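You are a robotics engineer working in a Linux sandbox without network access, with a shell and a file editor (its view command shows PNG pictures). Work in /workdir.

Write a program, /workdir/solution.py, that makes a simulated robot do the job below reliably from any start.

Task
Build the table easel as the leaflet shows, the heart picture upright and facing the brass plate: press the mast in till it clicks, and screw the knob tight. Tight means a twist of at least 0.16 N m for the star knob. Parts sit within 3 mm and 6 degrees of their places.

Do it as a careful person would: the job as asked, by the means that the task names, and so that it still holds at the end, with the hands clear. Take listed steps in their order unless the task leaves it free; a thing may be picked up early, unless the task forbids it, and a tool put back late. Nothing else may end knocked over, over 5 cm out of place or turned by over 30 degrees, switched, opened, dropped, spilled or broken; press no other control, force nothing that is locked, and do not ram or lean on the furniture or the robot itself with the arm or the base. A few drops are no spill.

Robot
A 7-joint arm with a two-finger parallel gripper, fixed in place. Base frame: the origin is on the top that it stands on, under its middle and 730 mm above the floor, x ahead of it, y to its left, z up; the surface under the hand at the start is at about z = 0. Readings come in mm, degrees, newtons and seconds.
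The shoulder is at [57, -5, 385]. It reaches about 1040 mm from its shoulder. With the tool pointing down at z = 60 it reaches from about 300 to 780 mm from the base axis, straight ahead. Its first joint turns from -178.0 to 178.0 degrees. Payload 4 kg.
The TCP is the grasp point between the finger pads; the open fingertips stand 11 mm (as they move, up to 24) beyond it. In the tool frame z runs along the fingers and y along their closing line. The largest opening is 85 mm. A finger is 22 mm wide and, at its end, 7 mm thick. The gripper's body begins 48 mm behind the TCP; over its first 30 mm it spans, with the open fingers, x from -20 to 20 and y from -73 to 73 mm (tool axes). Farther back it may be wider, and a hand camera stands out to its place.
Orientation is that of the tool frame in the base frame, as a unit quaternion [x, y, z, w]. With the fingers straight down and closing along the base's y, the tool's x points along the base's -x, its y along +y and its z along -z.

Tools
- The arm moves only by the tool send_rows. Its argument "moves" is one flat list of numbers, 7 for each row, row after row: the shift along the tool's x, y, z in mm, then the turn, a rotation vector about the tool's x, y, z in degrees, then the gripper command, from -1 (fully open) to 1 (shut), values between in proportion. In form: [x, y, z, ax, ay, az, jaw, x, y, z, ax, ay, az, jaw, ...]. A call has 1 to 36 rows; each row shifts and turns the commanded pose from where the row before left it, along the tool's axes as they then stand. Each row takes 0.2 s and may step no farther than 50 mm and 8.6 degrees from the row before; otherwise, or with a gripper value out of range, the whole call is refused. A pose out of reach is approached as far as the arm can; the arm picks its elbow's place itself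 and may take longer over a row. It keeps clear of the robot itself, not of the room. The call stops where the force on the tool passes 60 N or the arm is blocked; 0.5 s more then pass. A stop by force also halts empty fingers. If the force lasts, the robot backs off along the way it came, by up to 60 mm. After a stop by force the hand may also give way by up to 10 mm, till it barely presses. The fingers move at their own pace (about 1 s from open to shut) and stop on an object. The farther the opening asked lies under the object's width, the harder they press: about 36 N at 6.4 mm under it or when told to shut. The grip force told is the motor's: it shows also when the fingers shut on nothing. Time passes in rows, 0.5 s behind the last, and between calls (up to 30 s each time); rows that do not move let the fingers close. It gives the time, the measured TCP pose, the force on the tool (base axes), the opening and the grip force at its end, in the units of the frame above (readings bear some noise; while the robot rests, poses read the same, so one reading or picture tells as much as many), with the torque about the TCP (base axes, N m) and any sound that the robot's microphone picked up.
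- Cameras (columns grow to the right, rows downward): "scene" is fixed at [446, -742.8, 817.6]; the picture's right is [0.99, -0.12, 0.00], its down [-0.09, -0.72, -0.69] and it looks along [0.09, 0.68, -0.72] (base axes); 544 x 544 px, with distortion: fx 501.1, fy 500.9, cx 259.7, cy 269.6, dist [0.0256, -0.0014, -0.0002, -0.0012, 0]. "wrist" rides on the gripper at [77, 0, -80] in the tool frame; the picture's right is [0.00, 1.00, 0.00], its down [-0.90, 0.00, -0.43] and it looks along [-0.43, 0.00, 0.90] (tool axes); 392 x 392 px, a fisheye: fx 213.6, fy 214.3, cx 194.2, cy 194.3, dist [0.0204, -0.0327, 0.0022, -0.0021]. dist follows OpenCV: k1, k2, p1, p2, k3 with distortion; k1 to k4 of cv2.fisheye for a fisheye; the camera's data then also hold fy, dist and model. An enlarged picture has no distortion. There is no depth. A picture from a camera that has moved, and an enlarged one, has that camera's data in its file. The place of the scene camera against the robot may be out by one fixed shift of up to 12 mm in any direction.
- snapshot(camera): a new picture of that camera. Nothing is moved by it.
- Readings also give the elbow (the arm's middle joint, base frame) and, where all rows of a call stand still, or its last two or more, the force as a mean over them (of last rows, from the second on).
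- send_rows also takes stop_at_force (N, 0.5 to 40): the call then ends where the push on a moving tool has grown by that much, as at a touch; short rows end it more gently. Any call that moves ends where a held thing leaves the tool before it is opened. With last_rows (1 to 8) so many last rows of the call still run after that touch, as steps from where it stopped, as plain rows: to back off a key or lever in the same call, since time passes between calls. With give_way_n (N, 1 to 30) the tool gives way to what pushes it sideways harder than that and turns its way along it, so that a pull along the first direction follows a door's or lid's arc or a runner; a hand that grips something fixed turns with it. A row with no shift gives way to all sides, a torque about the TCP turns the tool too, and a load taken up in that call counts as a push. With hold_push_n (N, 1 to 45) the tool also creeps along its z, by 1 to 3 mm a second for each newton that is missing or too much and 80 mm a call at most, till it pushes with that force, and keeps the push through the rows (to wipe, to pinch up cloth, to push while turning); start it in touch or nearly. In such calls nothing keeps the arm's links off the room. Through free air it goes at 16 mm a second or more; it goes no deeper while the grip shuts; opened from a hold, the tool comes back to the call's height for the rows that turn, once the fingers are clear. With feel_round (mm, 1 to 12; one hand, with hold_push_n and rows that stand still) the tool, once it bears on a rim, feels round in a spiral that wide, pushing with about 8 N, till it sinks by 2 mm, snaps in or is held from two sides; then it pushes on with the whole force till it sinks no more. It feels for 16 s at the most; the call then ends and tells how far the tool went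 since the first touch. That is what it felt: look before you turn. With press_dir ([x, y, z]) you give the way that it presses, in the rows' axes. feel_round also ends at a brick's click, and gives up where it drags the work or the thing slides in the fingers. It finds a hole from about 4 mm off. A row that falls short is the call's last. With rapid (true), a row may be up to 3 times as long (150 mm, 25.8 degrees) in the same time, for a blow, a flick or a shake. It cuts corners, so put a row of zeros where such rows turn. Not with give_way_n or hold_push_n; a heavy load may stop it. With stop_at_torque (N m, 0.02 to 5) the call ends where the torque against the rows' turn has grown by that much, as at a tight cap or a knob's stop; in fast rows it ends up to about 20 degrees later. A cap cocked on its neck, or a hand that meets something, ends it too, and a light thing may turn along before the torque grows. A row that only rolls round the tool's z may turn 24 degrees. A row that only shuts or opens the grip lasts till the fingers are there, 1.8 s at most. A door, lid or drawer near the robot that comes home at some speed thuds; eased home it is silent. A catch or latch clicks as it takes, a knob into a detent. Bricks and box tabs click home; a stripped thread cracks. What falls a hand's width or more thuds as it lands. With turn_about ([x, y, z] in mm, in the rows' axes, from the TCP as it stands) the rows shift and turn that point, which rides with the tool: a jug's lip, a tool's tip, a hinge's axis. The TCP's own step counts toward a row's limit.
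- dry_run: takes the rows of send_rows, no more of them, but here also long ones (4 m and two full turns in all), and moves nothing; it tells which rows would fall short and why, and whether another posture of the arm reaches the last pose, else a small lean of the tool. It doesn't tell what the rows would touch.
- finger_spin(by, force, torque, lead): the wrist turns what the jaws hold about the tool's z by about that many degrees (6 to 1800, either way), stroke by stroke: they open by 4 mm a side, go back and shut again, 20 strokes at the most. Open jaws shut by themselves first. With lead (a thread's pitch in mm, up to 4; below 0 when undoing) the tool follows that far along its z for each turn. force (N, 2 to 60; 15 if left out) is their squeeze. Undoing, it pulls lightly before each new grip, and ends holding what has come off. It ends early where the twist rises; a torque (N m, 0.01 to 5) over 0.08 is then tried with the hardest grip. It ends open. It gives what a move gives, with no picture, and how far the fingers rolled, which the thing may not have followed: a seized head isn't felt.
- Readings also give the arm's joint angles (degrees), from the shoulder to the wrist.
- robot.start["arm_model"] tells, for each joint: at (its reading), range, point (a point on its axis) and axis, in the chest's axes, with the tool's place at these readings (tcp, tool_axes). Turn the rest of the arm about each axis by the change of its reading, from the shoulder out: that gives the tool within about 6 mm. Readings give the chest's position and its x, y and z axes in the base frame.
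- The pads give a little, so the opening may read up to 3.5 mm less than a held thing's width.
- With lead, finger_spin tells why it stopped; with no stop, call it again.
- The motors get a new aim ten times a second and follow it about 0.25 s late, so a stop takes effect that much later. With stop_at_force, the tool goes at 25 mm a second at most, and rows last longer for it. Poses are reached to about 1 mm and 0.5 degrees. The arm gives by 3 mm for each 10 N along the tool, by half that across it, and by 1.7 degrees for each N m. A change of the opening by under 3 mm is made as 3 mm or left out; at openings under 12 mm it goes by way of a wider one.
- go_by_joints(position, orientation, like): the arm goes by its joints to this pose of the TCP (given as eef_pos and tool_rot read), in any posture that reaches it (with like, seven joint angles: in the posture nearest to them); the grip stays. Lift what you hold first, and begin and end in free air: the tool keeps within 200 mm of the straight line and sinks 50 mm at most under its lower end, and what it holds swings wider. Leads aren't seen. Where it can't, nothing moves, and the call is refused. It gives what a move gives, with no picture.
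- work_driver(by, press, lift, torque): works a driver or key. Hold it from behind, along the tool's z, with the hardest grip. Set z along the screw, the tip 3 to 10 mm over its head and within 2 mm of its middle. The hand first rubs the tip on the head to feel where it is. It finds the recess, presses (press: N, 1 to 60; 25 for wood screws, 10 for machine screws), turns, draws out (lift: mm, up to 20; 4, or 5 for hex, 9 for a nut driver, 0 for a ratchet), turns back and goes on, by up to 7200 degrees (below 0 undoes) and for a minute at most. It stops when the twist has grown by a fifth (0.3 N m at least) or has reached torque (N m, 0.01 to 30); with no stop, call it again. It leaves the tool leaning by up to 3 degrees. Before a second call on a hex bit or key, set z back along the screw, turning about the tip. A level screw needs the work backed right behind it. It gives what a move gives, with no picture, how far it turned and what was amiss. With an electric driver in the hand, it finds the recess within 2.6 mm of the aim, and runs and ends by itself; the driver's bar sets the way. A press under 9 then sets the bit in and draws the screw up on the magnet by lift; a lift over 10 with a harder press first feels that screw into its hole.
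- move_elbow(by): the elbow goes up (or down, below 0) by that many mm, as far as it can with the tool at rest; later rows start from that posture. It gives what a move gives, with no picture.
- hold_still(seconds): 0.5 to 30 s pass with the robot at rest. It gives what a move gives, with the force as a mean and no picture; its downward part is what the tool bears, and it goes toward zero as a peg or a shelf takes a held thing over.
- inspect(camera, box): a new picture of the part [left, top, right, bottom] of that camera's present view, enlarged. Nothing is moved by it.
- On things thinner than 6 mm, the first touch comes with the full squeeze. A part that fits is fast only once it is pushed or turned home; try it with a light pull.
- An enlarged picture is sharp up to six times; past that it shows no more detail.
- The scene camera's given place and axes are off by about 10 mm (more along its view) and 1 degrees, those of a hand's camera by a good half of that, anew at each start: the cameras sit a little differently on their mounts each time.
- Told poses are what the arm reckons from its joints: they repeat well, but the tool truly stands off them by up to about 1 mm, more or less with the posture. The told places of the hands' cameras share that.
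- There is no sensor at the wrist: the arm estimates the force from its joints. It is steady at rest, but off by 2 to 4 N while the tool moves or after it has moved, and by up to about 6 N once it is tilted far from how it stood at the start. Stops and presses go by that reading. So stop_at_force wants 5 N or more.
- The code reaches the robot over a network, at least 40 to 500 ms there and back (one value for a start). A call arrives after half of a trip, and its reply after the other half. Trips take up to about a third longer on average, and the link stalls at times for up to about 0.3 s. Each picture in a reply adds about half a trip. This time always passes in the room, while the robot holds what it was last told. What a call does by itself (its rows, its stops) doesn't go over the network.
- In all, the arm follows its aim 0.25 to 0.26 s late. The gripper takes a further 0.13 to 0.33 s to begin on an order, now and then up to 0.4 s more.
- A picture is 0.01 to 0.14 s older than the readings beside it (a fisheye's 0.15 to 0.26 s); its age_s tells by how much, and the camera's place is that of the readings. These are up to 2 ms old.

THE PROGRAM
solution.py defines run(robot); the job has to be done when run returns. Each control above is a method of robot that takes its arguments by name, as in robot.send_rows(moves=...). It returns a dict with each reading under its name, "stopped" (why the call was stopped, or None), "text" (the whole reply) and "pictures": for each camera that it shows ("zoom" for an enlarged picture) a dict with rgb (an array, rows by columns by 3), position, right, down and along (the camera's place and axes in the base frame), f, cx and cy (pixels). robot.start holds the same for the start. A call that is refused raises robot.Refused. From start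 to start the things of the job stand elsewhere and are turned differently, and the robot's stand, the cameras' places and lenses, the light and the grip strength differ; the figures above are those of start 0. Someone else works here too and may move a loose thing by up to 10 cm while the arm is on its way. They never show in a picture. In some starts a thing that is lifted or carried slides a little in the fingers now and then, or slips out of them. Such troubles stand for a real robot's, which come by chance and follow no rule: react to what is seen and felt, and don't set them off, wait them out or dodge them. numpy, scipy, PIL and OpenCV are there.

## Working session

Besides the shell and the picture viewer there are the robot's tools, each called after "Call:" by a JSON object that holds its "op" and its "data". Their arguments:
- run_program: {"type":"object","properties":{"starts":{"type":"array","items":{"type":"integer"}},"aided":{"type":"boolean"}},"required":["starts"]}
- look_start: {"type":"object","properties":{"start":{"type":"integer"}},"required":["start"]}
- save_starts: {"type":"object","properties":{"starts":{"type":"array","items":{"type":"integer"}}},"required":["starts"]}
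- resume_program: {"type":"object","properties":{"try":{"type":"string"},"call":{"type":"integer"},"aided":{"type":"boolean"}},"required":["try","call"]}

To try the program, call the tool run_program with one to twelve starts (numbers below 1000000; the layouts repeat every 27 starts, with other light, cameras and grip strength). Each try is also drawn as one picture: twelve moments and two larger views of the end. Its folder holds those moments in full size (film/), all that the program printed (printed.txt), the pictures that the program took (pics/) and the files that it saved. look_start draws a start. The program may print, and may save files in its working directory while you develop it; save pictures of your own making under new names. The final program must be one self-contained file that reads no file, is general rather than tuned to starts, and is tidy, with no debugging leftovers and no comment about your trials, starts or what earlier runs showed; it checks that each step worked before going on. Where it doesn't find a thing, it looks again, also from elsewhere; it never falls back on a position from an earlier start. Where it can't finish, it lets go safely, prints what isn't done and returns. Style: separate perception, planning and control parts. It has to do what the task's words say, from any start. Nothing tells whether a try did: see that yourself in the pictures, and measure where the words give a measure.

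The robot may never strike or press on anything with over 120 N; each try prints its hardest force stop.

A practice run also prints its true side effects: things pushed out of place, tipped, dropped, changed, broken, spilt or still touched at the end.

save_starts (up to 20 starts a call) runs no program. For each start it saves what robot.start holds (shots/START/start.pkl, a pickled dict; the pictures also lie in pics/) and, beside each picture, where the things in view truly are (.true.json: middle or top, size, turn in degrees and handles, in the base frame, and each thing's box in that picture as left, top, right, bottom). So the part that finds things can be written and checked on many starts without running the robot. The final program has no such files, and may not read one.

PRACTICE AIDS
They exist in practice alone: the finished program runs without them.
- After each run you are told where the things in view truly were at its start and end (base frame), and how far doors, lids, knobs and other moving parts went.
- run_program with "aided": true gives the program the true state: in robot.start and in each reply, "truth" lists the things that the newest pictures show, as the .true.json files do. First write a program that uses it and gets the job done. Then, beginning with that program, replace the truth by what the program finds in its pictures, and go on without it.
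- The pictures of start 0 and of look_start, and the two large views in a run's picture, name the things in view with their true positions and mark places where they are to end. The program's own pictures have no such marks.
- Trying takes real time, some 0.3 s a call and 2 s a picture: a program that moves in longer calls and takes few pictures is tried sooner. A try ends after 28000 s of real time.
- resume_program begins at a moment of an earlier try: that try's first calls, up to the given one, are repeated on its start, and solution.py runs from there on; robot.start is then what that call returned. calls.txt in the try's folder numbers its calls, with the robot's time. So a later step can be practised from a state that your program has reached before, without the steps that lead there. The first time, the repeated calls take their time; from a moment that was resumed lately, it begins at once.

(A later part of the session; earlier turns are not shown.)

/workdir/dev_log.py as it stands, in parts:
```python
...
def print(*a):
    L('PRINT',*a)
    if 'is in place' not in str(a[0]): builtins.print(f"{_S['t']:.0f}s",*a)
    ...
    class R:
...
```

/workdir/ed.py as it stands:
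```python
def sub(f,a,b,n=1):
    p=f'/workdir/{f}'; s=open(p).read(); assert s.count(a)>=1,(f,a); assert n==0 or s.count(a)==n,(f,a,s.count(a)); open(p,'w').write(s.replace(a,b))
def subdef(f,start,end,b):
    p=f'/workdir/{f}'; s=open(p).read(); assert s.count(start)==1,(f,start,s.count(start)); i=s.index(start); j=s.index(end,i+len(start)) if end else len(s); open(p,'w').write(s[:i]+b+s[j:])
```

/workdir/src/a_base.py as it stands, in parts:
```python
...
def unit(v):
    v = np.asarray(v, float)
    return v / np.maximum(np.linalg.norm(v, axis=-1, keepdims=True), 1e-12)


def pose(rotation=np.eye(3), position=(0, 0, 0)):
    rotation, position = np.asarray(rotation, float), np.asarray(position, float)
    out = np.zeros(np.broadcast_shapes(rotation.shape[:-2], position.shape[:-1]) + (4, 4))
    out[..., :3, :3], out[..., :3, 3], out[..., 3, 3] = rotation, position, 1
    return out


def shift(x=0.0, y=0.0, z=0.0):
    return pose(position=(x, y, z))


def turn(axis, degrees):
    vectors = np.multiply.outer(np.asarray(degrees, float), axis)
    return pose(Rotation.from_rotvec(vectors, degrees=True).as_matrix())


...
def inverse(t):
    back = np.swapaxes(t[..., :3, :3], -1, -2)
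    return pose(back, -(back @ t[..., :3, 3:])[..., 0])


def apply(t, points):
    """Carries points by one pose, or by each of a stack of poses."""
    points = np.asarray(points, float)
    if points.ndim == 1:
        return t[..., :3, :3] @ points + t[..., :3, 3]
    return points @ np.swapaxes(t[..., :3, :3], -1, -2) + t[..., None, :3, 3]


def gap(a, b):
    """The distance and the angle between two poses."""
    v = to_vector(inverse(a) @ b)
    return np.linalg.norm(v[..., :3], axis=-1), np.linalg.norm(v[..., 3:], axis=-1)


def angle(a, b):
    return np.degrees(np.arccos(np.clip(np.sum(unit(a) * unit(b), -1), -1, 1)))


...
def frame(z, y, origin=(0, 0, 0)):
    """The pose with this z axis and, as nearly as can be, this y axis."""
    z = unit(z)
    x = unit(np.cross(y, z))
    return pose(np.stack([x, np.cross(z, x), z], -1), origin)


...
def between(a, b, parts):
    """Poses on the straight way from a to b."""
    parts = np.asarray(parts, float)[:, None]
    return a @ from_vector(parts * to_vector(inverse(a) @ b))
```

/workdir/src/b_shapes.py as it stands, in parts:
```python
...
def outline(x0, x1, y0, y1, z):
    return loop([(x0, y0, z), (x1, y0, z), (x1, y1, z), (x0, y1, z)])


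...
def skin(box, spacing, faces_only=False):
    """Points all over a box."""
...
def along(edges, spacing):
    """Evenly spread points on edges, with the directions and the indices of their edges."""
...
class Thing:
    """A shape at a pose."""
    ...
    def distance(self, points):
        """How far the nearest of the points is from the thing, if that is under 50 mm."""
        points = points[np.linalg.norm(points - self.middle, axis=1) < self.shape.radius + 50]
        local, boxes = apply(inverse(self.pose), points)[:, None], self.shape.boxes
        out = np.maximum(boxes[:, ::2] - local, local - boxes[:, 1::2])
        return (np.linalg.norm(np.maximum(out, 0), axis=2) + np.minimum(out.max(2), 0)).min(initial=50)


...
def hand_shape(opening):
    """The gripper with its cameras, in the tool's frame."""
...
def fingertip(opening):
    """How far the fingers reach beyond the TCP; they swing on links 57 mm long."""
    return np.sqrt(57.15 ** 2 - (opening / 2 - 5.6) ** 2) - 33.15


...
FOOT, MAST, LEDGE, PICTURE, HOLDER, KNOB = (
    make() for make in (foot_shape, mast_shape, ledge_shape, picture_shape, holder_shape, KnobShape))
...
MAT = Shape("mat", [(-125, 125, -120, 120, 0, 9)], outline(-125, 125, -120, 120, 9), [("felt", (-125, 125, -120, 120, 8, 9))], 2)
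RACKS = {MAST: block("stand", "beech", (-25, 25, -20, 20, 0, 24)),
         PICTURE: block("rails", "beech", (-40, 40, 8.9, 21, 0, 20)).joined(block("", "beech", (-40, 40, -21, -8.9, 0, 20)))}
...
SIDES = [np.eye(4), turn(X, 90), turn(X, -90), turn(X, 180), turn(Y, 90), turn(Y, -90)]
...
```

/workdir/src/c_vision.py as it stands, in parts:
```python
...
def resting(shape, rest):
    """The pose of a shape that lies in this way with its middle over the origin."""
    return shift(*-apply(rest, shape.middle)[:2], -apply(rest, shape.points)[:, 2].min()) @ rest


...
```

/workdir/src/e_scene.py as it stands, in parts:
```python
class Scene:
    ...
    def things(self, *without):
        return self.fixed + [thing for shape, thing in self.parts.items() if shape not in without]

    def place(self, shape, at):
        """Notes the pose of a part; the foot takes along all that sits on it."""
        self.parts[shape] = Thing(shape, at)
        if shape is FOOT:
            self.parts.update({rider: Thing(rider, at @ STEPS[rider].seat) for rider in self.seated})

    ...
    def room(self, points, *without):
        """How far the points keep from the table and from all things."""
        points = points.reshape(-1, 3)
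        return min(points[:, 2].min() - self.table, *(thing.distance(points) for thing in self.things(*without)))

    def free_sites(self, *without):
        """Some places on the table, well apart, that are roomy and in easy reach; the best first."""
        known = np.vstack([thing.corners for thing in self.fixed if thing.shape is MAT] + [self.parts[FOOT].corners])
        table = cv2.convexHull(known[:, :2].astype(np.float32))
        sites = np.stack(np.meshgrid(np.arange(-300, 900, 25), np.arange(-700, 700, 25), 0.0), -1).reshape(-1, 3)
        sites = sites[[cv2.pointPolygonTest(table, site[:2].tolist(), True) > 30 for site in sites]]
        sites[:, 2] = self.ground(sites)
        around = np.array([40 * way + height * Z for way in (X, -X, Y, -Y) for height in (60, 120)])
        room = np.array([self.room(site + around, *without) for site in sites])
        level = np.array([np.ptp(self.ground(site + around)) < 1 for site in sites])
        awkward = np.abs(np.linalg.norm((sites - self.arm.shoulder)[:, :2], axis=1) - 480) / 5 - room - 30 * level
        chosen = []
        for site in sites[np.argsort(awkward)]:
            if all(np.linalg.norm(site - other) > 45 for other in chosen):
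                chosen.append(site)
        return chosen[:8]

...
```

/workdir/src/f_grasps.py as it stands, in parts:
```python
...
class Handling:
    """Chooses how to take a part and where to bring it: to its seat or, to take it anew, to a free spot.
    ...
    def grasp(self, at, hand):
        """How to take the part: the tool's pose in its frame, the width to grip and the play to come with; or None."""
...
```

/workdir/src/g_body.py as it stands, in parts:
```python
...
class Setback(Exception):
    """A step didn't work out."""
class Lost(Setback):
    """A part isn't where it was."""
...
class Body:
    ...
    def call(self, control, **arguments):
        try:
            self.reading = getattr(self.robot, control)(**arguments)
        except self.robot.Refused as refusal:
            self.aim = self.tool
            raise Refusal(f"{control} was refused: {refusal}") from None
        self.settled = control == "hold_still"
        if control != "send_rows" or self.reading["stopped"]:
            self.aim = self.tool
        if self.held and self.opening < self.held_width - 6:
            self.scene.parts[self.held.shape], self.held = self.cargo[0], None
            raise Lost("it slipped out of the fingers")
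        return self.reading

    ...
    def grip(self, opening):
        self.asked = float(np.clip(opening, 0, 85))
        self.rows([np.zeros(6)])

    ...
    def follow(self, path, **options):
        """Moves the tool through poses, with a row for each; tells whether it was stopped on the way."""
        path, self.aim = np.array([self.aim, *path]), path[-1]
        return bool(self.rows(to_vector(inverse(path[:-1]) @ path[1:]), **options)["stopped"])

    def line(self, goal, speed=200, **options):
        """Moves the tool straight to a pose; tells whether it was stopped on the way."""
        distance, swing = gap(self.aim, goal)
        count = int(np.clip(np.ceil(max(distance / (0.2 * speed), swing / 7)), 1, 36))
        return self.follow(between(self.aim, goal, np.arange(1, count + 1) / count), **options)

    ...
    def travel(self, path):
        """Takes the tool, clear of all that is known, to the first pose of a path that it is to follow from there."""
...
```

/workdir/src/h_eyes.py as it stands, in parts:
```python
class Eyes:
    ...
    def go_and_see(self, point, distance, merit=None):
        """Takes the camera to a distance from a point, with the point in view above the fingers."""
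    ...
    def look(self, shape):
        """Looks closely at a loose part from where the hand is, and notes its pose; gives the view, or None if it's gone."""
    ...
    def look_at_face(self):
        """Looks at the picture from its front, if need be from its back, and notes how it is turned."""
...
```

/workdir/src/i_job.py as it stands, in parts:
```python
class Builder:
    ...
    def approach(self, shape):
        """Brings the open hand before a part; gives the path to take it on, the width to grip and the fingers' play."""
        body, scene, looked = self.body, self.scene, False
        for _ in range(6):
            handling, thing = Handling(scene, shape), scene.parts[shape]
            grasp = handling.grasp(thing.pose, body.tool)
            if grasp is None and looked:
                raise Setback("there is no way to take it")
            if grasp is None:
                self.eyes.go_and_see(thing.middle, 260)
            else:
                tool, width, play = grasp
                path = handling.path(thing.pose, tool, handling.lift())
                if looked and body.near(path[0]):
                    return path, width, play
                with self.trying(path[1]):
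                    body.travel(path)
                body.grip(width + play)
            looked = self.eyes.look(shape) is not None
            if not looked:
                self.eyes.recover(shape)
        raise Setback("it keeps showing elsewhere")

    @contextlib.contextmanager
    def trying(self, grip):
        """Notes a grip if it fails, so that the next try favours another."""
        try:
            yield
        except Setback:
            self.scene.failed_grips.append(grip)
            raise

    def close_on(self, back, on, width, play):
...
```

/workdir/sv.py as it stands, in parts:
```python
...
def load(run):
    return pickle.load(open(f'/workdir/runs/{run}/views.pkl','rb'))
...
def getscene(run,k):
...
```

View /workdir/runs/021_start35/film.png

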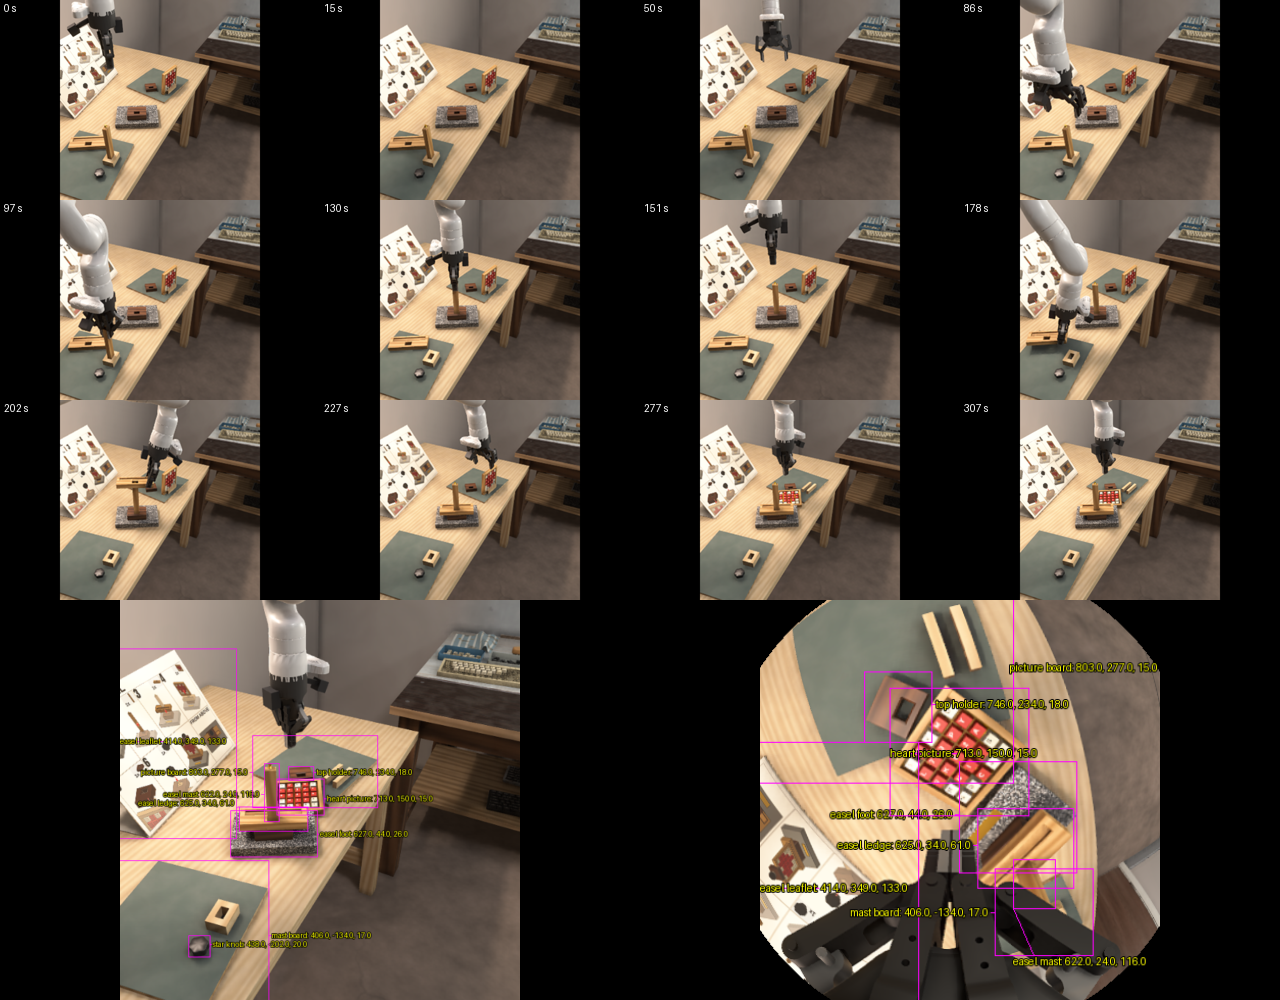

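```bash
cd /workdir; export OMP_NUM_THREADS=1 OPENBLAS_NUM_THREADS=1; cp -r src src_021
cat > src/f_righting.py <<'EOF'


class Righting:
    """Plans how to stand the picture up when it lies flat, where it is too wide for the fingers.

    Two fingertips push it along its own sides to the foot's slab, and tip it up against that.
    """

    OPENING, GAP, NEAR = 70, 10, 22
    THICK, SIDE = (PICTURE.high - PICTURE.low)[1:]

    def __init__(self, scene):
        self.scene, self.picture, self.hand = scene, scene.parts[PICTURE], hand_shape(self.OPENING).points
        self.ways = turn(Z, (0, 90, 180, 270))[:, :3, :3] @ unit(-self.picture.pose[:3, 2] * (1, 1, 0))
        self.push = functools.cache(self.push)

    def side(self, k, moved):
        """Points on the lower edge of the side that faces this way, with the picture moved along the first two ways."""
        way, across, normal = self.ways[k % 4], self.ways[(k + 1) % 4], self.picture.pose[:3, 1]
        out = self.SIDE / 2 * (way + np.linspace(-1, 1, 9)[:, None] * across)
        out[:, 2] = -out @ normal / normal[2]
        points = self.picture.middle + unit(out) * np.linalg.norm(out[:, :2], axis=1, keepdims=True) - self.THICK / 2 * Z
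        if any(moved):
            points += np.dot(moved, self.ways[:2])
            points[:, 2] = self.scene.ground(points)
        return points

    def slides(self, k, moved, length):
        """Whether the picture can slide so far this way without meeting anything or nearing the table's edge."""
        front = self.side(k, moved)
        track = front + np.linspace(2, max(length - 3, 2), int(length / 6) + 2)[:, None, None] * self.ways[k]
        ground = self.scene.ground(track.reshape(-1, 3)).reshape(len(track), -1)
        track[..., 2] = np.maximum(front[:, 2], ground[0]) + np.minimum.accumulate(ground) - ground[0] + 6
        middle = track[-1].mean(0) - self.SIDE / 2 * self.ways[k]
        inside = self.scene.inside(np.array([self.picture.middle, middle]))
        return inside[1] > min(inside[0], 0) - 25 and self.scene.room(track, PICTURE) > 0.5

    def fingers(self, k, tips, leans):
        """The tool's poses that take the fingertips' leading corners from above through these points, or None."""
        across = self.ways[(k + 1) % 4]
        tips = np.array([tips[0] + 50 * Z, *tips, tips[-1] + 50 * Z])
        paths = np.array([pose(position=tips) @ turn(across, lean) @ frame(-Z, side * across)
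                          @ shift(side * 11, 0, -fingertip(self.OPENING)) for lean in leans for side in (1, -1)])
        for path in paths[self.scene.arm.reach(paths[:, [0, 1, len(tips) // 2, -1]])[1] > 4]:
            swept = np.concatenate([between(a, b, np.linspace(0, 1, int(gap(a, b)[0] / 10) + 2)) for a, b in zip(path, path[1:])])
            if self.scene.room(apply(swept, self.hand), PICTURE) > 1.8:
                return path
        return None

    def push(self, k, moved, length):
        """The tool's path for a push, with the fingertips as low as they may be; or None."""
        if not self.slides(k, moved, length):
            return None
        back = self.side(k + 2, moved)
        tips = back.mean(0) * (1, 1, 0) + np.outer((-self.GAP, length), self.ways[k])
        heights = self.scene.table + np.array([5, 12, 22, 32, 42, 56])
        paths = (self.fingers(k, tips + height * Z, (0, 12, 24, 36))
                 for height in heights[heights < back[[2, -3], 2].min() + self.THICK - 2])
        return next((path for path in paths if path is not None), None)

    def tipping(self, k, moved, length):
        """The tool's path that pushes the picture to the slab and tips it up, pressing it lightly; and where it ends."""
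        way, back = self.ways[k], self.side(k + 2, moved)
        wall = back.mean(0) * (1, 1, 0) + (length + self.SIDE) * way + self.scene.table * Z
        first = self.scene.ground(np.vstack([back + d * way for d in (-self.GAP - 24, -12, length)])).max() - self.scene.table
        tilts = np.radians(np.linspace(0, 90, 25))
        ahead = (7 - self.THICK) * np.sin(tilts) - self.SIDE * np.cos(tilts) + np.interp(tilts, (0, 0.7, 1.57), (3, 5, 3))
        up = np.maximum((self.SIDE - 2.5) * np.sin(tilts) + 7 * np.cos(tilts), first + 3)
        arc = wall + np.outer(ahead, way) + np.outer(up, Z)
        upright = turn(self.ways[(k + 1) % 4], 90) @ frame(Z, self.ways[1]) @ inverse(self.lying())
        upright = shift(*wall - self.THICK / 2 * way + self.SIDE / 2 * Z) @ upright @ shift(*-PICTURE.middle)
        return self.fingers(k, [arc[0] - (length + self.GAP + 3) * way, *arc], (0, 12)), upright

    def lying(self):
        """The pose, in the picture's frame but without a shift, that has z up and x along the first way."""
        return frame(Y * np.sign(self.picture.pose[2, 1]), np.cross(Y * np.sign(self.picture.pose[2, 1]), -Z))

    def routes(self):
        """Series of pushes (way, length) that end with the middle of a side against the slab; the shortest first."""
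        slab = along(apply(self.scene.parts[FOOT].pose, np.array(FOOT.edges[:4])), 3)[0] - self.picture.middle
        routes = []
        for k, aside in itertools.product(range(4), range(-300, 301, 12)):
            ahead, off = slab @ self.ways[k] - self.SIDE / 2, np.abs(slab @ self.ways[(k + 1) % 4] - aside)
            if off.min() < 28 and ahead[off < 28].min() < ahead[off < self.SIDE / 2].min() + 2:
                reach = ahead[off < self.SIDE / 2].min()
                for early in (0, 30, -30, 60, -60, 100, -100, 150, -150)[:9 if aside or reach < -4 else 1]:
                    legs = [((way + 2 * (length < 0)) % 4, abs(length)) for way, length in ((k, early), (k + 1, aside)) if length]
                    if reach - early > -4:
                        legs.append((k, max(reach - early, 0)))
                        routes.append((sum(length + 50 for _, length in legs) + (0, 40, 150, 40)[k], legs))
        return [legs for _, legs in sorted(routes)]

    def next_move(self):
        """The tool's path for the next move and the picture's pose after it; or None."""
        for legs in self.routes():
            steps = np.array([length * self.ways[:2] @ self.ways[k] for k, length in legs]).round()
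            legs = [(k, tuple(moved), length) for (k, length), moved in zip(legs, np.cumsum(steps, 0) - steps)]
            if all(self.slides(*leg) for leg in legs) and all(self.push(*leg) is not None for leg in legs):
                path, upright = self.tipping(*legs[-1])
                if path is not None:
                    k, moved, length = legs[0]
                    if len(legs) == 1 and length < self.NEAR:
                        return path, upright
                    length -= self.NEAR / 2 * (len(legs) == 1)
                    return self.push(k, moved, length), shift(*length * self.ways[k]) @ self.picture.pose
        return None
EOF
python3 - <<'EOF'
from ed import *
subdef('src/e_scene.py','    def free_sites','        sites[:, 2] = self.ground(sites)','''    def inside(self, points):
        """How far the points lie within the part of the table that is known from what stands on it."""
        known = np.vstack([thing.corners for thing in self.fixed if thing.shape is MAT] + [self.parts[FOOT].corners])
        table = cv2.convexHull(known[:, :2].astype(np.float32))
        return np.array([cv2.pointPolygonTest(table, point[:2].tolist(), True) for point in points])

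    def free_sites(self, *without):
        """Some places on the table, well apart, that are roomy and in easy reach; the best first."""
        sites = np.stack(np.meshgrid(np.arange(-300, 900, 25), np.arange(-700, 700, 25), 0.0), -1).reshape(-1, 3)
        sites = sites[self.inside(sites) > 30]
''')
sub('src/i_job.py','''            if grasp is None and looked:
                raise Setback("there is no way to take it")
            if grasp is None:
''','''            if grasp is None and looked:
                if shape is not PICTURE or abs(thing.pose[2, 1]) < 0.5:
                    raise Setback("there is no way to take it")
                self.stand_picture_up()
            elif grasp is None:
''')
sub('src/i_job.py','''    @contextlib.contextmanager
''','''    def stand_picture_up(self):
        """Pushes the picture, which lies flat, to the foot and tips it up against that."""
        body, scene = self.body, self.scene
        for _ in range(8):
            move = Righting(scene).next_move()
            if move is None:
                raise Setback("it lies flat, with no room to tip it up")
            path, after = move
            body.travel(path)
            body.grip(Righting.OPENING)
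            if not body.line(path[1], stop_at_force=8):
                scene.place(PICTURE, after)
                body.line(path[2], 30, **({} if len(path) > 4 else {"stop_at_force": 8}))
                if len(path) > 4:
                    body.follow(path[3:-1])
            body.line(shift(z=50) @ body.aim, 60)
            if abs(scene.parts[PICTURE].pose[2, 1]) < 0.5:
                return self.eyes.look_at_face()
            self.eyes.go_and_see(scene.parts[PICTURE].middle, 300)
            if self.eyes.look(PICTURE) is None:
                raise Lost("it doesn't show where it was pushed to")
        raise Setback("it still lies flat")

    @contextlib.contextmanager
''')
sub('src/g_body.py','''            raise Lost("it slipped out of the fingers")''','''            self.grip(self.held_width + 9)
            raise Lost("it slipped out of the fingers")''')
EOF
cat sv.py | head -40; cat lib.py | head -30; grep -n "" runs/021_start35/calls.txt | sed -n '106,122p' | cut -c1-120
```

```text
# usage: sv.py RUN_START v1 v2 ... -> v/sv.png
import sys
from lib import *
SH={s.name:s for s in (FOOT,MAST,LEDGE,PICTURE,HOLDER,KNOB,LEAFLET,MAT,*RACKS.values())}
def load(run):
    return pickle.load(open(f'/workdir/runs/{run}/views.pkl','rb'))
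def getview(V,k):
    p,(me,tool,w,things,cargo,seated),fits=V[k]
    v=View(p,Thing(hand_shape(round(w)),tool),me)
    return v,[Thing(SH[n],a) for n,a in things if n in SH],[Thing(SH[n],a) for n,a in cargo],[Thing(SH[n],a) for n,a in fits if a is not None and n in SH]
if __name__=='__main__':
    V=load(sys.argv[1]); ims=[]
    for a in sys.argv[2:]:
        raw=a.endswith('r'); k=int(a.rstrip('r'))
        v,things,cargo,fits=getview(V,k)
        im=draw(v,[] if raw else fits,640/v.size,cargo)
        cv2.putText(im,a,(5,20),0,.7,(0,0,255),2); ims.append(im)
    n=min(3,len(ims)); 
    while len(ims)%n: ims.append(ims[0]*0)
    cv2.imwrite('v/sv.png',np.vstack([np.hstack(ims[i:i+n]) for i in range(0,len(ims),n)]))
def getscene(run,k):
    V=load(run); p,(me,tool,w,things,cargo,seated),fits=V[k]; S=dict(SH,wall=WALL,pedestal=PEDESTAL.shape)
    sc=Scene(Arm(pickle.load(open(f'/workdir/shots/{int(run.split("start")[1])%27}/start.pkl','rb')))); sc.fixed=[]
    for n,a in things:
        if S[n] in STEPS or S[n] is FOOT: sc.parts[S[n]]=Thing(S[n],a)
        else: sc.fixed.append(Thing(S[n],a))
    sc.seated=[S[n] for n in seated[0]]; sc.table=sc.parts[FOOT].pose[2,3]
    return sc,tool,w,[Thing(S[n],a) for n,a in cargo]
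import glob,pickle,sys,time
for f in sorted(glob.glob('/workdir/src/[a-y]_*.py')): exec(compile(open(f).read(),f,'exec'))
from mont import mont
np.set_printoptions(precision=2,suppress=True,linewidth=170)
NAMES={'easel foot':FOOT,'easel mast':MAST,'easel ledge':LEDGE,'heart picture':PICTURE,'top holder':HOLDER,'star knob':KNOB}
def truepose(t):
    n=t['name']; T=shift(*t['centre'])@turn(Z,t['yaw'])
    if 'leaflet' in n: return T@shift(0,-95,-t['centre'][2])@LEAFLET_LEAN
    if 'board' in n: return T@shift(0,0,-t['centre'][2])
    return T@shift(*-NAMES[n].middle)
def draw(view,things,k=1.0,others=(),col=(0,255,0)):
    im=cv2.resize((255*(view.rgb[:,:,::-1]/255.)**.8*(0.5+0.5*view.open[...,None])).astype('u1'),None,fx=k,fy=k,interpolation=cv2.INTER_CUBIC)
    for t in things:
        if not t.shape.edges: continue
        P=apply(t.pose,along(np.array(t.shape.edges),4/view.project(t.middle)[1].clip(.2,8))[0]); P=P[~hidden(view,list(things)+list(others),P)]
        for p in view.project(P)[0]:
            if np.abs(p).max()<2000: cv2.circle(im,tuple(np.round(((p+.5)*k-.5)*16).astype(int)),8,col,-1,cv2.LINE_AA,4)
    return im
106:106 278.8 s inspect
107:107 281.2 s send_rows
108:108 282.4 s hold_still
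109:109 282.6 s inspect
110:110 285.0 s send_rows
111:111 286.2 s hold_still
112:112 286.4 s inspect
113:113 288.7 s send_rows
114:114 289.9 s hold_still
115:115 290.0 s inspect
116:116 292.4 s send_rows
117:117 293.6 s hold_still
118:118 293.8 s inspect
119:119 296.2 s send_rows
120:120 297.4 s hold_still
121:121 297.6 s inspect
122:122 300.0 s send_rows
```

```bash
cd /workdir; export OMP_NUM_THREADS=1 OPENBLAS_NUM_THREADS=1
python3 - <<'EOF'
from ed import *
subdef('src/f_righting.py','        upright = turn(self.ways','        return self.fingers(k, [arc','''        face = self.picture.pose[:3, 1] * np.sign(self.picture.pose[2, 1])
        flat = turn(unit(np.cross(face, Z)), angle(face, Z)) @ pose(self.picture.pose[:3, :3]) @ shift(*-PICTURE.middle)
        upright = shift(*wall - self.THICK / 2 * way + self.SIDE / 2 * Z) @ turn(np.cross(Z, way), 90) @ flat
''')
subdef('src/f_righting.py','    def lying','    def routes','')
EOF
cat > t13.py <<'EOF'
# offline: righting plans for random flat poses
from sv import *
rng=np.random.default_rng(int(sys.argv[1])); N=int(sys.argv[2])
def after_ledge(run):
    V=load(run)
    return next(k for k,v in enumerate(V) if v[1][5][0]==['mast','ledge'])
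for run in sys.argv[3:]:
    sc,tool,w,_=getscene(run,after_ledge(run)); home=sc.parts[PICTURE].middle; F=sc.parts[FOOT].middle; out=[]
    for _ in range(N):
        while True:
            c=home+(F-home)*rng.uniform(0,1)+rng.normal(size=3)*50; c[2]=0
            at=shift(*c)@turn(Z,rng.uniform(0,360))@resting(PICTURE,SIDES[1+rng.integers(2)])
            g=sc.ground(apply(at,PICTURE.points)); gm=sc.ground(c[None])[0]
            at=shift(z=gm if gm>sc.table+1 or g.max()==g.min() else gm+4.5)@at
            if sc.room(apply(at,PICTURE.points)+10*Z,PICTURE)>0.5: break
        sc.place(PICTURE,at); t0=time.process_time(); res='long'; moves=[]
        for n in range(8):
            m=Righting(sc).next_move()
            if m is None: res='NONE'; break
            path,aft=m; moves.append(int(np.linalg.norm(path[2,:3,3]-path[1,:3,3])))
            if len(path)>4:
                sc.place(PICTURE,aft); t1=time.process_time()
                g=Handling(sc,PICTURE).grasp(aft,path[-1]); res=('ok' if g else 'NOGRASP')+f'{angle(aft[:3,2],Z):.0f}'; break
            mid=apply(aft,PICTURE.middle); g=sc.ground(apply(aft,PICTURE.points)); gm=sc.ground(mid[None])[0]
            sc.place(PICTURE,shift(z=(gm if gm>sc.table+1 or g.max()==g.min() else gm+4.5)+8-mid[2])@aft)
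        out.append(f"{res}{moves}{time.process_time()-t0:.0f}s")
        if res[:2]!='ok': pickle.dump((run,at,sc.parts[PICTURE].pose),open(f'v/rt_{run[4:]}_{len(out)-1}.pkl','wb'))
    print(run,' '.join(out).replace(', ',','),flush=True)
EOF
(timeout 550 python3 t13.py 0 6 021_start44 021_start49 021_start50 021_start29 > v/a.txt 2>&1 &  timeout 550 python3 t13.py 1 6 021_start30 021_start31 021_start32 021_start35 > v/b.txt 2>&1; wait); cat v/a.txt v/b.txt
```

```text
021_start44 NONE[]2s ok0[34,23]1s ok0[110,93,25,23]3s ok0[94,37,24]2s ok90[82,19]1s NONE[]2s
021_start49 ok90[70,141,14]1s ok90[21,30]2s NONE[]2s NONE[]1s ok90[69,15]10s NONE[]6s
021_start50 NONE[]0s ok0[57,26,23]1s ok0[22]1s ok180[70,46,58,24]5s ok180[201,23,24]2s ok90[28]1s
021_start29 NONE[]0s ok90[70,34]2s ok90[15]2s NONE[]0s NONE[]4s NONE[]0s
021_start30 NONE[]2s ok90[81,16]1s ok90[30]1s ok180[22,17]3s ok90[226,27]5s ok90[22,29,24]3s
021_start31 ok0[21,23]1s ok90[18]1s ok0[33,20]2s NONE[]0s NONE[]3s NONE[]7s
021_start32 NONE[]0s NONE[]3s NONE[]1s ok180[21,30]3s NONE[]2s NONE[]2s
021_start35 NONE[]0s NONE[]0s NONE[]1s NONE[]0s ok180[41,23]2s NONE[]0s
```

```bash
cd /workdir; export OMP_NUM_THREADS=1 OPENBLAS_NUM_THREADS=1
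cat > t14.py <<'EOF'
from sv import *
ims=[]
def top(sc,extra=(),title=''):
    im=np.full((330,330,3),255,'u1'); c=(sc.parts[FOOT].middle+sc.parts[PICTURE].middle)/2
    px=lambda P:((np.c_[-(P-c)[:,1],-(P-c)[:,0]])*0.55+165).astype(np.int32)
    for t,col in [(t,{'mat':(160,200,160),'picture':(0,0,255)}.get(t.shape.name,(60,60,60))) for t in sc.things()]+[(Thing(PICTURE,a),(255,120,0)) for a in extra]:
        for b in t.shape.boxes: cv2.polylines(im,[cv2.convexHull(px(apply(t.pose,skin(b,999))))],True,col,1,cv2.LINE_AA)
    cv2.putText(im,title+f' {sc.parts[PICTURE].middle[:2].round()}',(3,12),0,.4,(0,0,0),1); cv2.rectangle(im,(0,0),(329,329),(0,0,0)); return im
if __name__=='__main__':
  for f in sorted(glob.glob('v/rt_*.pkl'))[:16]:
    run,at,last=pickle.load(open(f,'rb')); V=load(run)
    sc,*_=getscene(run,next(k for k,v in enumerate(V) if v[1][5][0]==['mast','ledge'])); sc.place(PICTURE,last)
    ims.append(top(sc,[at] if gap(at,last)[0]>1 else [],f[5:-4]))
  while len(ims)%4: ims.append(ims[0]*0)
  cv2.imwrite('v/top.png',np.vstack([np.hstack(ims[i:i+4]) for i in range(0,len(ims),4)]))
EOF
python3 t14.py
```

```text
(no output)
```

View /workdir/v/top.png

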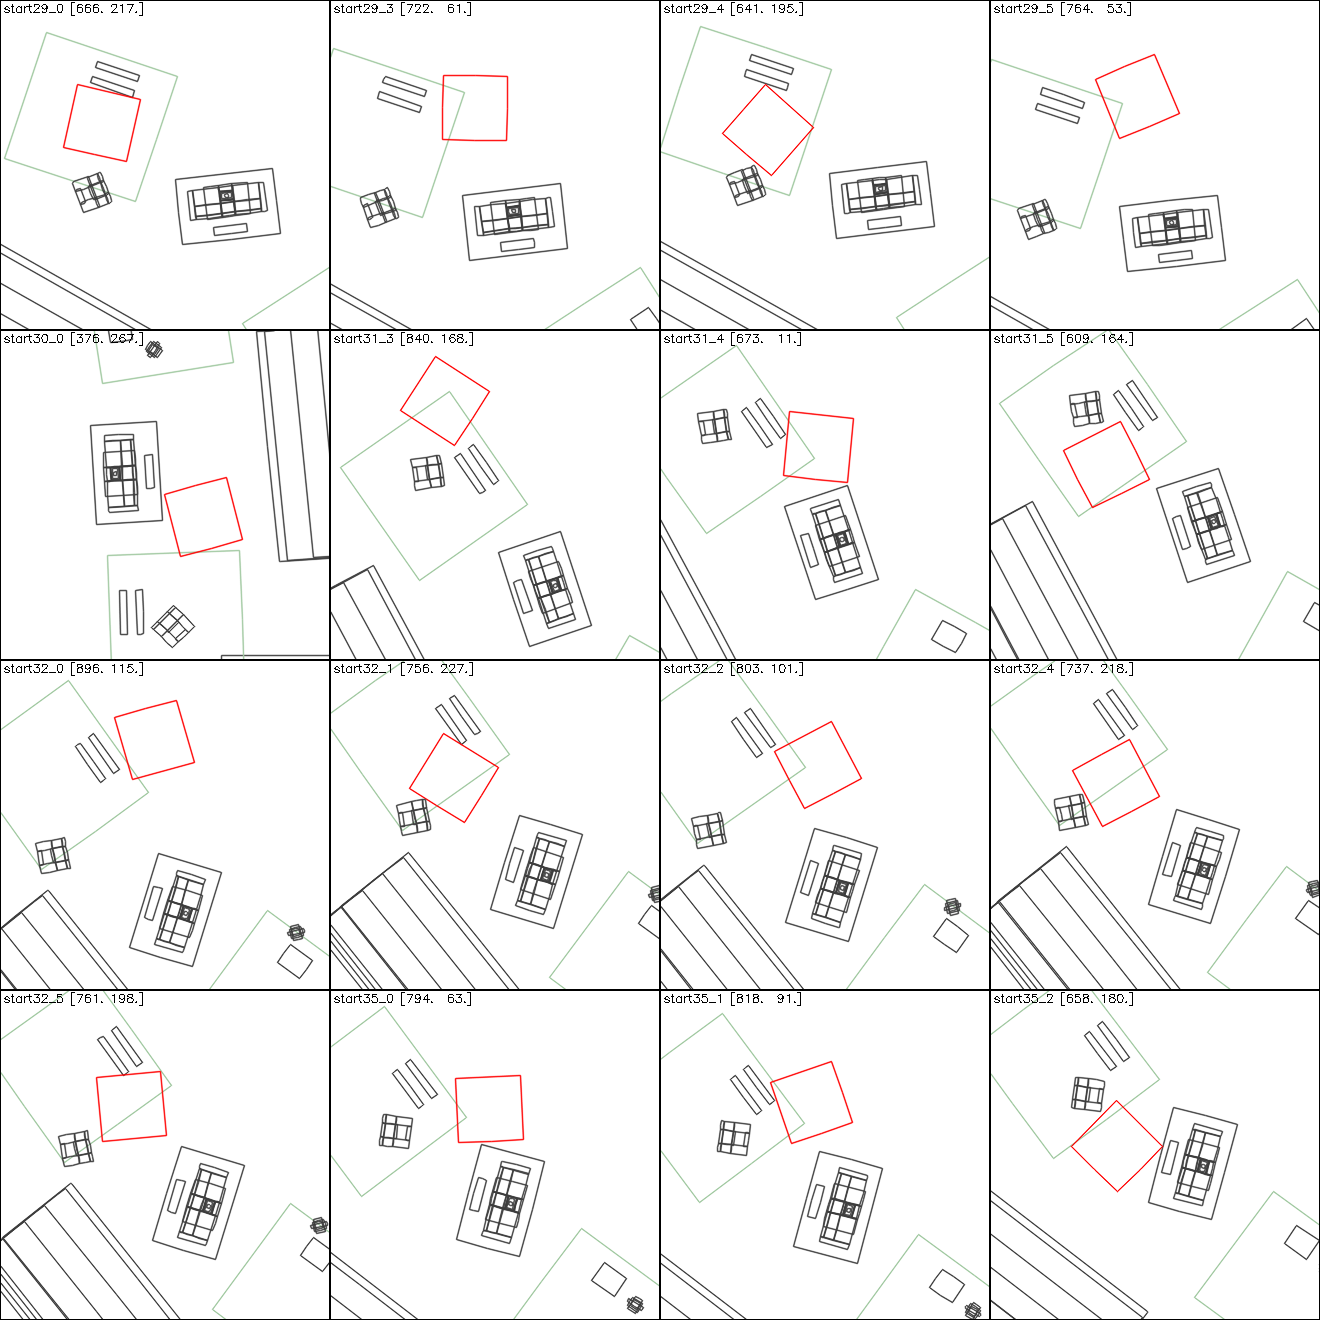

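```bash
cd /workdir; export OMP_NUM_THREADS=1 OPENBLAS_NUM_THREADS=1; rm v/rt_*
python3 - <<'EOF'
from ed import *
subdef('src/f_righting.py','    def slides','    def fingers','''    def slides(self, k, moved, length):
        """Whether the picture can slide so far this way without meeting anything or nearing the table's edge."""
        scene, steps = self.scene, np.linspace(2, max(length - 3, 2), int(length / 6) + 2)[:, None, None] * self.ways[k]
        rim = np.vstack([self.side(k + turned, moved) for turned in range(4)]) + steps
        ground = scene.ground(rim.reshape(-1, 3)).reshape(len(rim), -1)
        if (np.diff(ground.max(1)) > 1).any():
            return False
        rim[..., 2] = np.maximum(rim[..., 2], ground) + 6
        before, after = scene.inside([self.picture.middle, rim[-1].mean(0)])
        return after > min(before, 0) - 30 and scene.room(rim[:, :9], PICTURE) > 0.5

''')
sub('src/f_righting.py','        self.push = functools.cache(self.push)','        self.slides, self.push = functools.cache(self.slides), functools.cache(self.push)')
EOF
cat > t13.py <<'EOF'
# offline: righting plans for random flat poses
from sv import *
from scipy.optimize import linprog
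rng=np.random.default_rng(int(sys.argv[1])); N=int(sys.argv[2])
def after_ledge(run):
    return next(k for k,v in enumerate(load(run)) if v[1][5][0]==['mast','ledge'])
def drop(sc,at):
    "lets the picture sink onto the ground (mats and table)"
    face=at[:3,1]*np.sign(at[2,1]); c=apply(at,PICTURE.middle); R=turn(unit(np.cross(face,Z)),angle(face,Z))@pose(at[:3,:3])
    P=apply(R,PICTURE.points-PICTURE.middle); g=sc.ground(P+c)
    z,a,b=linprog([1,0,0],-np.c_[np.ones(len(P)),P[:,:2]],-g,bounds=[(None,None)]*3).x; n=unit((-a,-b,1))
    return shift(c[0],c[1],z+8)@turn(unit(np.cross(Z,n)),angle(Z,n))@R@shift(*-PICTURE.middle)
def trial(sc,at,grasp=True):
    sc.place(PICTURE,at); moves=[]
    for n in range(8):
        m=Righting(sc).next_move()
        if m is None: return 'NONE',moves
        path,aft=m; moves.append(int(np.linalg.norm(path[2,:3,3]-path[1,:3,3])))
        if len(path)>4:
            sc.place(PICTURE,aft)
            return ('ok' if not grasp or Handling(sc,PICTURE).grasp(aft,path[-1]) else 'NOGRASP')+f'{angle(aft[:3,2],Z):.0f}',moves
        sc.place(PICTURE,drop(sc,aft))
    return 'long',moves
for run in sys.argv[3:]:
    sc,tool,w,_=getscene(run,after_ledge(run)); home=sc.parts[PICTURE].middle; F=sc.parts[FOOT].middle; out=[]
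    for _ in range(N):
        while True:
            c=home+(F-home)*rng.uniform(0,1)+rng.normal(size=3)*45; c[2]=0
            at=drop(sc,shift(*c)@turn(Z,rng.uniform(0,360))@resting(PICTURE,SIDES[1+rng.integers(2)]))
            if sc.room(apply(at,PICTURE.points)+3*Z,PICTURE)>0.5 and sc.inside([c])[0]>-40: break
        t0=time.process_time(); res,moves=trial(sc,at); last=sc.parts[PICTURE].pose
        out.append(f"{res}{moves}{time.process_time()-t0:.0f}s")
        if res[:2]!='ok':
            pickle.dump((run,at,last),open(f'v/rt_{run[4:]}_{len(out)-1}.pkl','wb')); why=''
            h=sc.parts.pop(HOLDER); why+='H'*(trial(sc,at,0)[0][:2]=='ok'); sc.parts[HOLDER]=h
            sc.inside=lambda p:np.full(len(p),99); why+='T'*(trial(sc,at,0)[0][:2]=='ok'); del sc.inside
            sc.arm.reach=lambda p:(None,np.full(len(p),99)); why+='R'*(trial(sc,at,0)[0][:2]=='ok'); del sc.arm.reach
            Righting.OPENING=25; why+='N'*(trial(sc,at,0)[0][:2]=='ok'); Righting.OPENING=70
            out[-1]+='<'+why+'>'
    print(run,' '.join(out).replace(', ',','),flush=True)
EOF
cat > t13.sh <<'EOF'
rm -f v/rt_*; (timeout 560 python3 t13.py 0 6 021_start44 021_start49 021_start50 021_start29 > v/a.txt 2>&1 &  timeout 560 python3 t13.py 1 6 021_start30 021_start31 021_start32 021_start35 > v/b.txt 2>&1; wait); cat v/a.txt v/b.txt
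EOF
bash t13.sh
```

```text
021_start44 NONE[]5s<N> ok0[31,24]1s NONE[]1s<N> ok0[94,30,24]3s ok90[81,20]2s NONE[]2s<N>
021_start49 ok0[40,117,16]5s ok90[33,28]4s NONE[]2s<R> ok90[70,178,30]38s NONE[]1s<T> NONE[]6s<H>
021_start50 ok0[57,21]1s ok0[20]1s NONE[]6s<TN> ok90[30]1s ok90[33,15]2s ok180[15]1s
021_start29 ok90[28]1s ok90[37,24]1s ok90[118,30]1s NONE[]1s<N> ok0[46,26,24]2s NONE[]0s<T>
021_start30 ok90[129,16]7s ok90[18]1s ok0[70,24,24]5s ok90[26,23]2s ok0[40,46,31]4s ok90[22]0s
021_start31 ok90[109,202,14]8s NONE[]0s<> NONE[]1s<N> ok0[98,23]1s ok0[22]1s ok180[46,23]36s
021_start32 ok90[17]5s NONE[]1s<R> NONE[]1s<R> NONE[]3s<RN> ok0[57,17]1s NONE[]0s<>
021_start35 NONE[]1s<R> NONE[]0s<R> ok90[40,105,14]40s NONE[]3s<> NONE[]0s<> NONE[]3s<>
```

```bash
cd /workdir; export OMP_NUM_THREADS=1 OPENBLAS_NUM_THREADS=1
cat > src/f_righting.py <<'EOF'


# A move of the fingertips: the tool's path from above and back up, the opening, and the picture's pose afterwards.
Move = collections.namedtuple("Move", "path opening after")


class Righting:
    """Plans how to stand the picture up when it lies flat, where it is too wide for the fingers.

    The fingertips push it along its own sides to a backstop and tip it up against that. A push is given by the
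    index of its way, by how far the picture has been moved before (along the first two ways) and by its length.
    """

    GAP, NEAR, SQUEEZE = 10, 22, 8
    THICK, SIDE = (PICTURE.high - PICTURE.low)[1:]

    def __init__(self, scene):
        self.scene, self.picture = scene, scene.parts[PICTURE]
        self.ways = turn(Z, (0, 90, 180, 270))[:, :3, :3] @ unit(-self.picture.pose[:3, 2] * (1, 1, 0))
        self.slides, self.push = functools.cache(self.slides), functools.cache(self.push)

    def side(self, k, moved):
        """Points on the lower edge of the side that faces this way."""
        way, across, normal = self.ways[k % 4], self.ways[(k + 1) % 4], self.picture.pose[:3, 1]
        out = self.SIDE / 2 * (way + np.linspace(-1, 1, 9)[:, None] * across)
        out[:, 2] = -out @ normal / normal[2]
        points = self.picture.middle + unit(out) * np.linalg.norm(out[:, :2], axis=1, keepdims=True) - self.THICK / 2 * Z
        if any(moved):
            points += np.dot(moved, self.ways[:2])
            points[:, 2] = self.scene.ground(points)
        return points

    def slides(self, k, moved, length):
        """Whether the picture can slide without meeting anything or nearing the table's edge."""
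        scene, steps = self.scene, np.linspace(min(2, length - 3), length - 3, int(length / 6) + 2)
        rim = np.vstack([self.side(k + turned, moved) for turned in range(4)]) + steps[:, None, None] * self.ways[k]
        ground = scene.ground(rim.reshape(-1, 3)).reshape(len(rim), -1)
        rim[..., 2] = np.maximum(rim[..., 2], ground) + 6
        before, after = scene.inside([self.picture.middle, rim[-1].mean(0)])
        return np.diff(ground.max(1)).max() < 1 and after > min(before, 0) - 40 and scene.room(rim[:, :9], PICTURE) > 0.5

    def fingers(self, k, tips, leans, after):
        """The move that takes the fingertips' leading corners through these points, or None."""
        across, tips = self.ways[(k + 1) % 4], np.array([tips[0] + 50 * Z, *tips, tips[-1] + 50 * Z])
        paths = np.array([pose(position=tips) @ turn(across, lean) @ frame(-Z, side * across) @ shift(side * 11)
                          for lean in leans for side in (1, -1)])
        spare = self.scene.arm.reach(paths[:, [0, 1, len(tips) // 2, -1]] @ shift(z=-fingertip(50)))[1]
        for opening, path in itertools.product((70, 24), paths[spare > 4]):
            path = path @ shift(z=-fingertip(opening))
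            swept = [between(a, b, np.linspace(0, 1, int(gap(a, b)[0] / 10) + 2)) for a, b in zip(path, path[1:])]
            if self.scene.room(apply(np.concatenate(swept), hand_shape(opening).points), PICTURE) > 1.8:
                return Move(path, opening, after)
        return None

    def push(self, k, moved, length):
        """The move for a push, with the fingertips as low as they may be; or None."""
        back, after = self.side(k + 2, moved), shift(*length * self.ways[k]) @ self.picture.pose
        tips = back.mean(0) * (1, 1, 0) + np.outer((-self.GAP, length), self.ways[k])
        heights = self.scene.table + np.array([5, 12, 22, 32, 42, 56])
        moves = (self.fingers(k, tips + height * Z, (0, 12, 24, 36), after)
                 for height in heights[heights < back[3:6, 2].min() + self.THICK - 2])
        return next(filter(None, moves), None)

    def tipping(self, k, moved, length):
        """The move that pushes the picture to a backstop and tips it up, on an arc that keeps it pressed; or None."""
        way, back = self.ways[k], self.side(k + 2, moved)
        stop = back.mean(0) + (length + self.SIDE) * way
        stop[2] = self.scene.ground(stop[None] - self.SIDE / 2 * way)[0]
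        lowest = self.scene.ground(np.vstack([back + d * way for d in (-self.GAP - 24, -12, length)])).max() + 3
        tilts = np.radians(np.linspace(0, 90, 25))
        ahead = -self.THICK / 2 * np.sin(tilts) - self.SIDE * np.cos(tilts) + np.interp(tilts, (0, 0.8), (2, self.SQUEEZE))
        up = np.maximum((self.SIDE - 2.5) * np.sin(tilts) + self.THICK / 2 * np.cos(tilts), lowest - stop[2])
        arc = stop + np.outer(ahead, way) + np.outer(up, Z)
        face = self.picture.pose[:3, 1] * np.sign(self.picture.pose[2, 1])
        flat = turn(unit(np.cross(face, Z)), angle(face, Z)) @ pose(self.picture.pose[:3, :3]) @ shift(*-PICTURE.middle)
        after = shift(*arc[-1] - (self.SIDE / 2 - 2.5) * Z) @ turn(np.cross(Z, way), 90) @ flat
        return self.fingers(k, [arc[0] - (length + self.GAP + 2) * way, *arc], (0, 12), after)

    def backstops(self):
        """For each thing that may serve: points on its outline, at the level that it stands on, and its drawback."""
        for thing in self.scene.things():
            if thing.shape in (FOOT, MAT, RACKS[PICTURE]):
                rim = np.array(outline(*np.c_[thing.shape.low, thing.shape.high].ravel()[:5]))
                yield apply(thing.pose, along(rim, 3)[0]), 60 * (thing.shape is not FOOT)

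    def routes(self):
        """Series of (way, length) that end with a side of the picture against a backstop; the shortest first."""
        routes, middle, half = [], self.picture.middle, self.SIDE / 2
        for (rim, drawback), k, aside in itertools.product(self.backstops(), range(4), range(-240, 241, 12)):
            way, across = self.ways[k], self.ways[(k + 1) % 4]
            ahead, off = (rim - middle) @ way - half, np.abs((rim - middle) @ across - aside)
            reach = ahead[off < half].min(initial=np.inf)
            if not ahead[off < 36].min(initial=np.inf) < reach + 2:
                continue
            under = middle + aside * across + np.outer(reach + np.array([-5, 5, half - 3]), way)
            if np.abs(self.scene.ground(under) - rim[0, 2]).max() > 4:
                continue
            for early in (0, 30, -30, 60, -60, 100, -100, 150, -150)[:9 if aside or reach < -4 else 1]:
                legs = [((j + 2 * (length < 0)) % 4, abs(length)) for j, length in ((k, early), (k + 1, aside)) if length]
                legs.append((k, max(reach - early, 0)))
                if reach - early > -4:
                    routes.append((sum(length + 50 for _, length in legs) + (0, 40, 150, 40)[k] + drawback, legs))
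        return [legs for _, legs in sorted(routes)[:1500]]

    def next_move(self):
        for legs in self.routes():
            steps = np.array([length * self.ways[:2] @ self.ways[k] for k, length in legs]).round()
            pushes = [(k, tuple(moved), length) for (k, length), moved in zip(legs, np.cumsum(steps, 0) - steps)]
            if all(self.slides(*push) for push in pushes) and all(self.push(*push) for push in pushes):
                tipping, (k, moved, length) = self.tipping(*pushes[-1]), pushes[0]
                if tipping and len(pushes) == 1 and length < self.NEAR:
                    return tipping
                if tipping:
                    return self.push(k, moved, length - self.NEAR / 2 * (len(pushes) == 1))
        return None
EOF
python3 - <<'EOF'
from ed import *
sub('src/i_job.py','''            path, after = move
''','''            path, opening, after = move
''')
sub('src/i_job.py','body.grip(Righting.OPENING)','body.grip(opening)')
sub('t13.py','path,aft=m;','path,op,aft=m;')
sub('t13.py',"            Righting.OPENING=25; why+='N'*(trial(sc,at,0)[0][:2]=='ok'); Righting.OPENING=70\n","")
sub('t13.py',"            sc.place(PICTURE,aft)\n            return","            sc.place(PICTURE,aft); wall=min((t for t in sc.things() if t.shape in (FOOT,MAT,RACKS[PICTURE])),key=lambda t:t.distance(apply(aft,PICTURE.points)+3*Z)); moves.append(wall.shape.name[0]); sc.place(PICTURE,shift(*-8*unit((path[-1]-path[1])[:3,3]*(1,1,0)))@aft)\n            aft=sc.parts[PICTURE].pose\n            return")
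EOF
bash t13.sh
```

```text
021_start44 ok0[17,'f']1s ok0[31,23,'f']2s ok0[110,82,33,'f']4s ok0[94,30,22,'f']3s ok90[23,'f']1s ok90[39,82,18,'f']3s
021_start49 ok0[40,93,15,'f']5s ok90[27,'f']2s ok90[39,22,28,'f']15s ok0[69,23,23,'m']5s NONE[]14s<HT> ok0[45,33,'r']7s
021_start50 ok0[45,20,'f']1s ok0[19,'f']1s ok90[13,'r']1s ok90[29,'f']1s ok90[33,14,'f']6s ok180[14,'f']5s
021_start29 ok90[27,'f']1s ok90[37,23,'f']2s ok90[45,28,'r']2s ok90[40,69,30,'f']4s ok0[46,26,23,'f']3s ok90[22,24,'r']1s
021_start30 ok90[21,13,'f']4s ok90[17,'f']1s ok90[70,21,'f']17s ok90[26,22,'f']3s ok0[40,45,30,'f']6s ok90[21,'f']0s
021_start31 ok90[40,22,50,22,'r']64s NONE[]0s<> ok90[70,159,33,22,'m']6s ok0[98,22,'f']1s ok0[22,21,'f']2s ok180[46,22,'f']37s
021_start32 ok90[16,'f']5s NONE[]4s<R> ok0[45,27,23,'f']5s ok90[45,32,23,'f']13s ok0[45,16,'f']2s NONE[]0s<R>
021_start35 NONE[]2s<R> NONE[]0s<R> ok0[39,46,18,'m']3s NONE[]7s<> NONE[]0s<R> NONE[]6s<>
```

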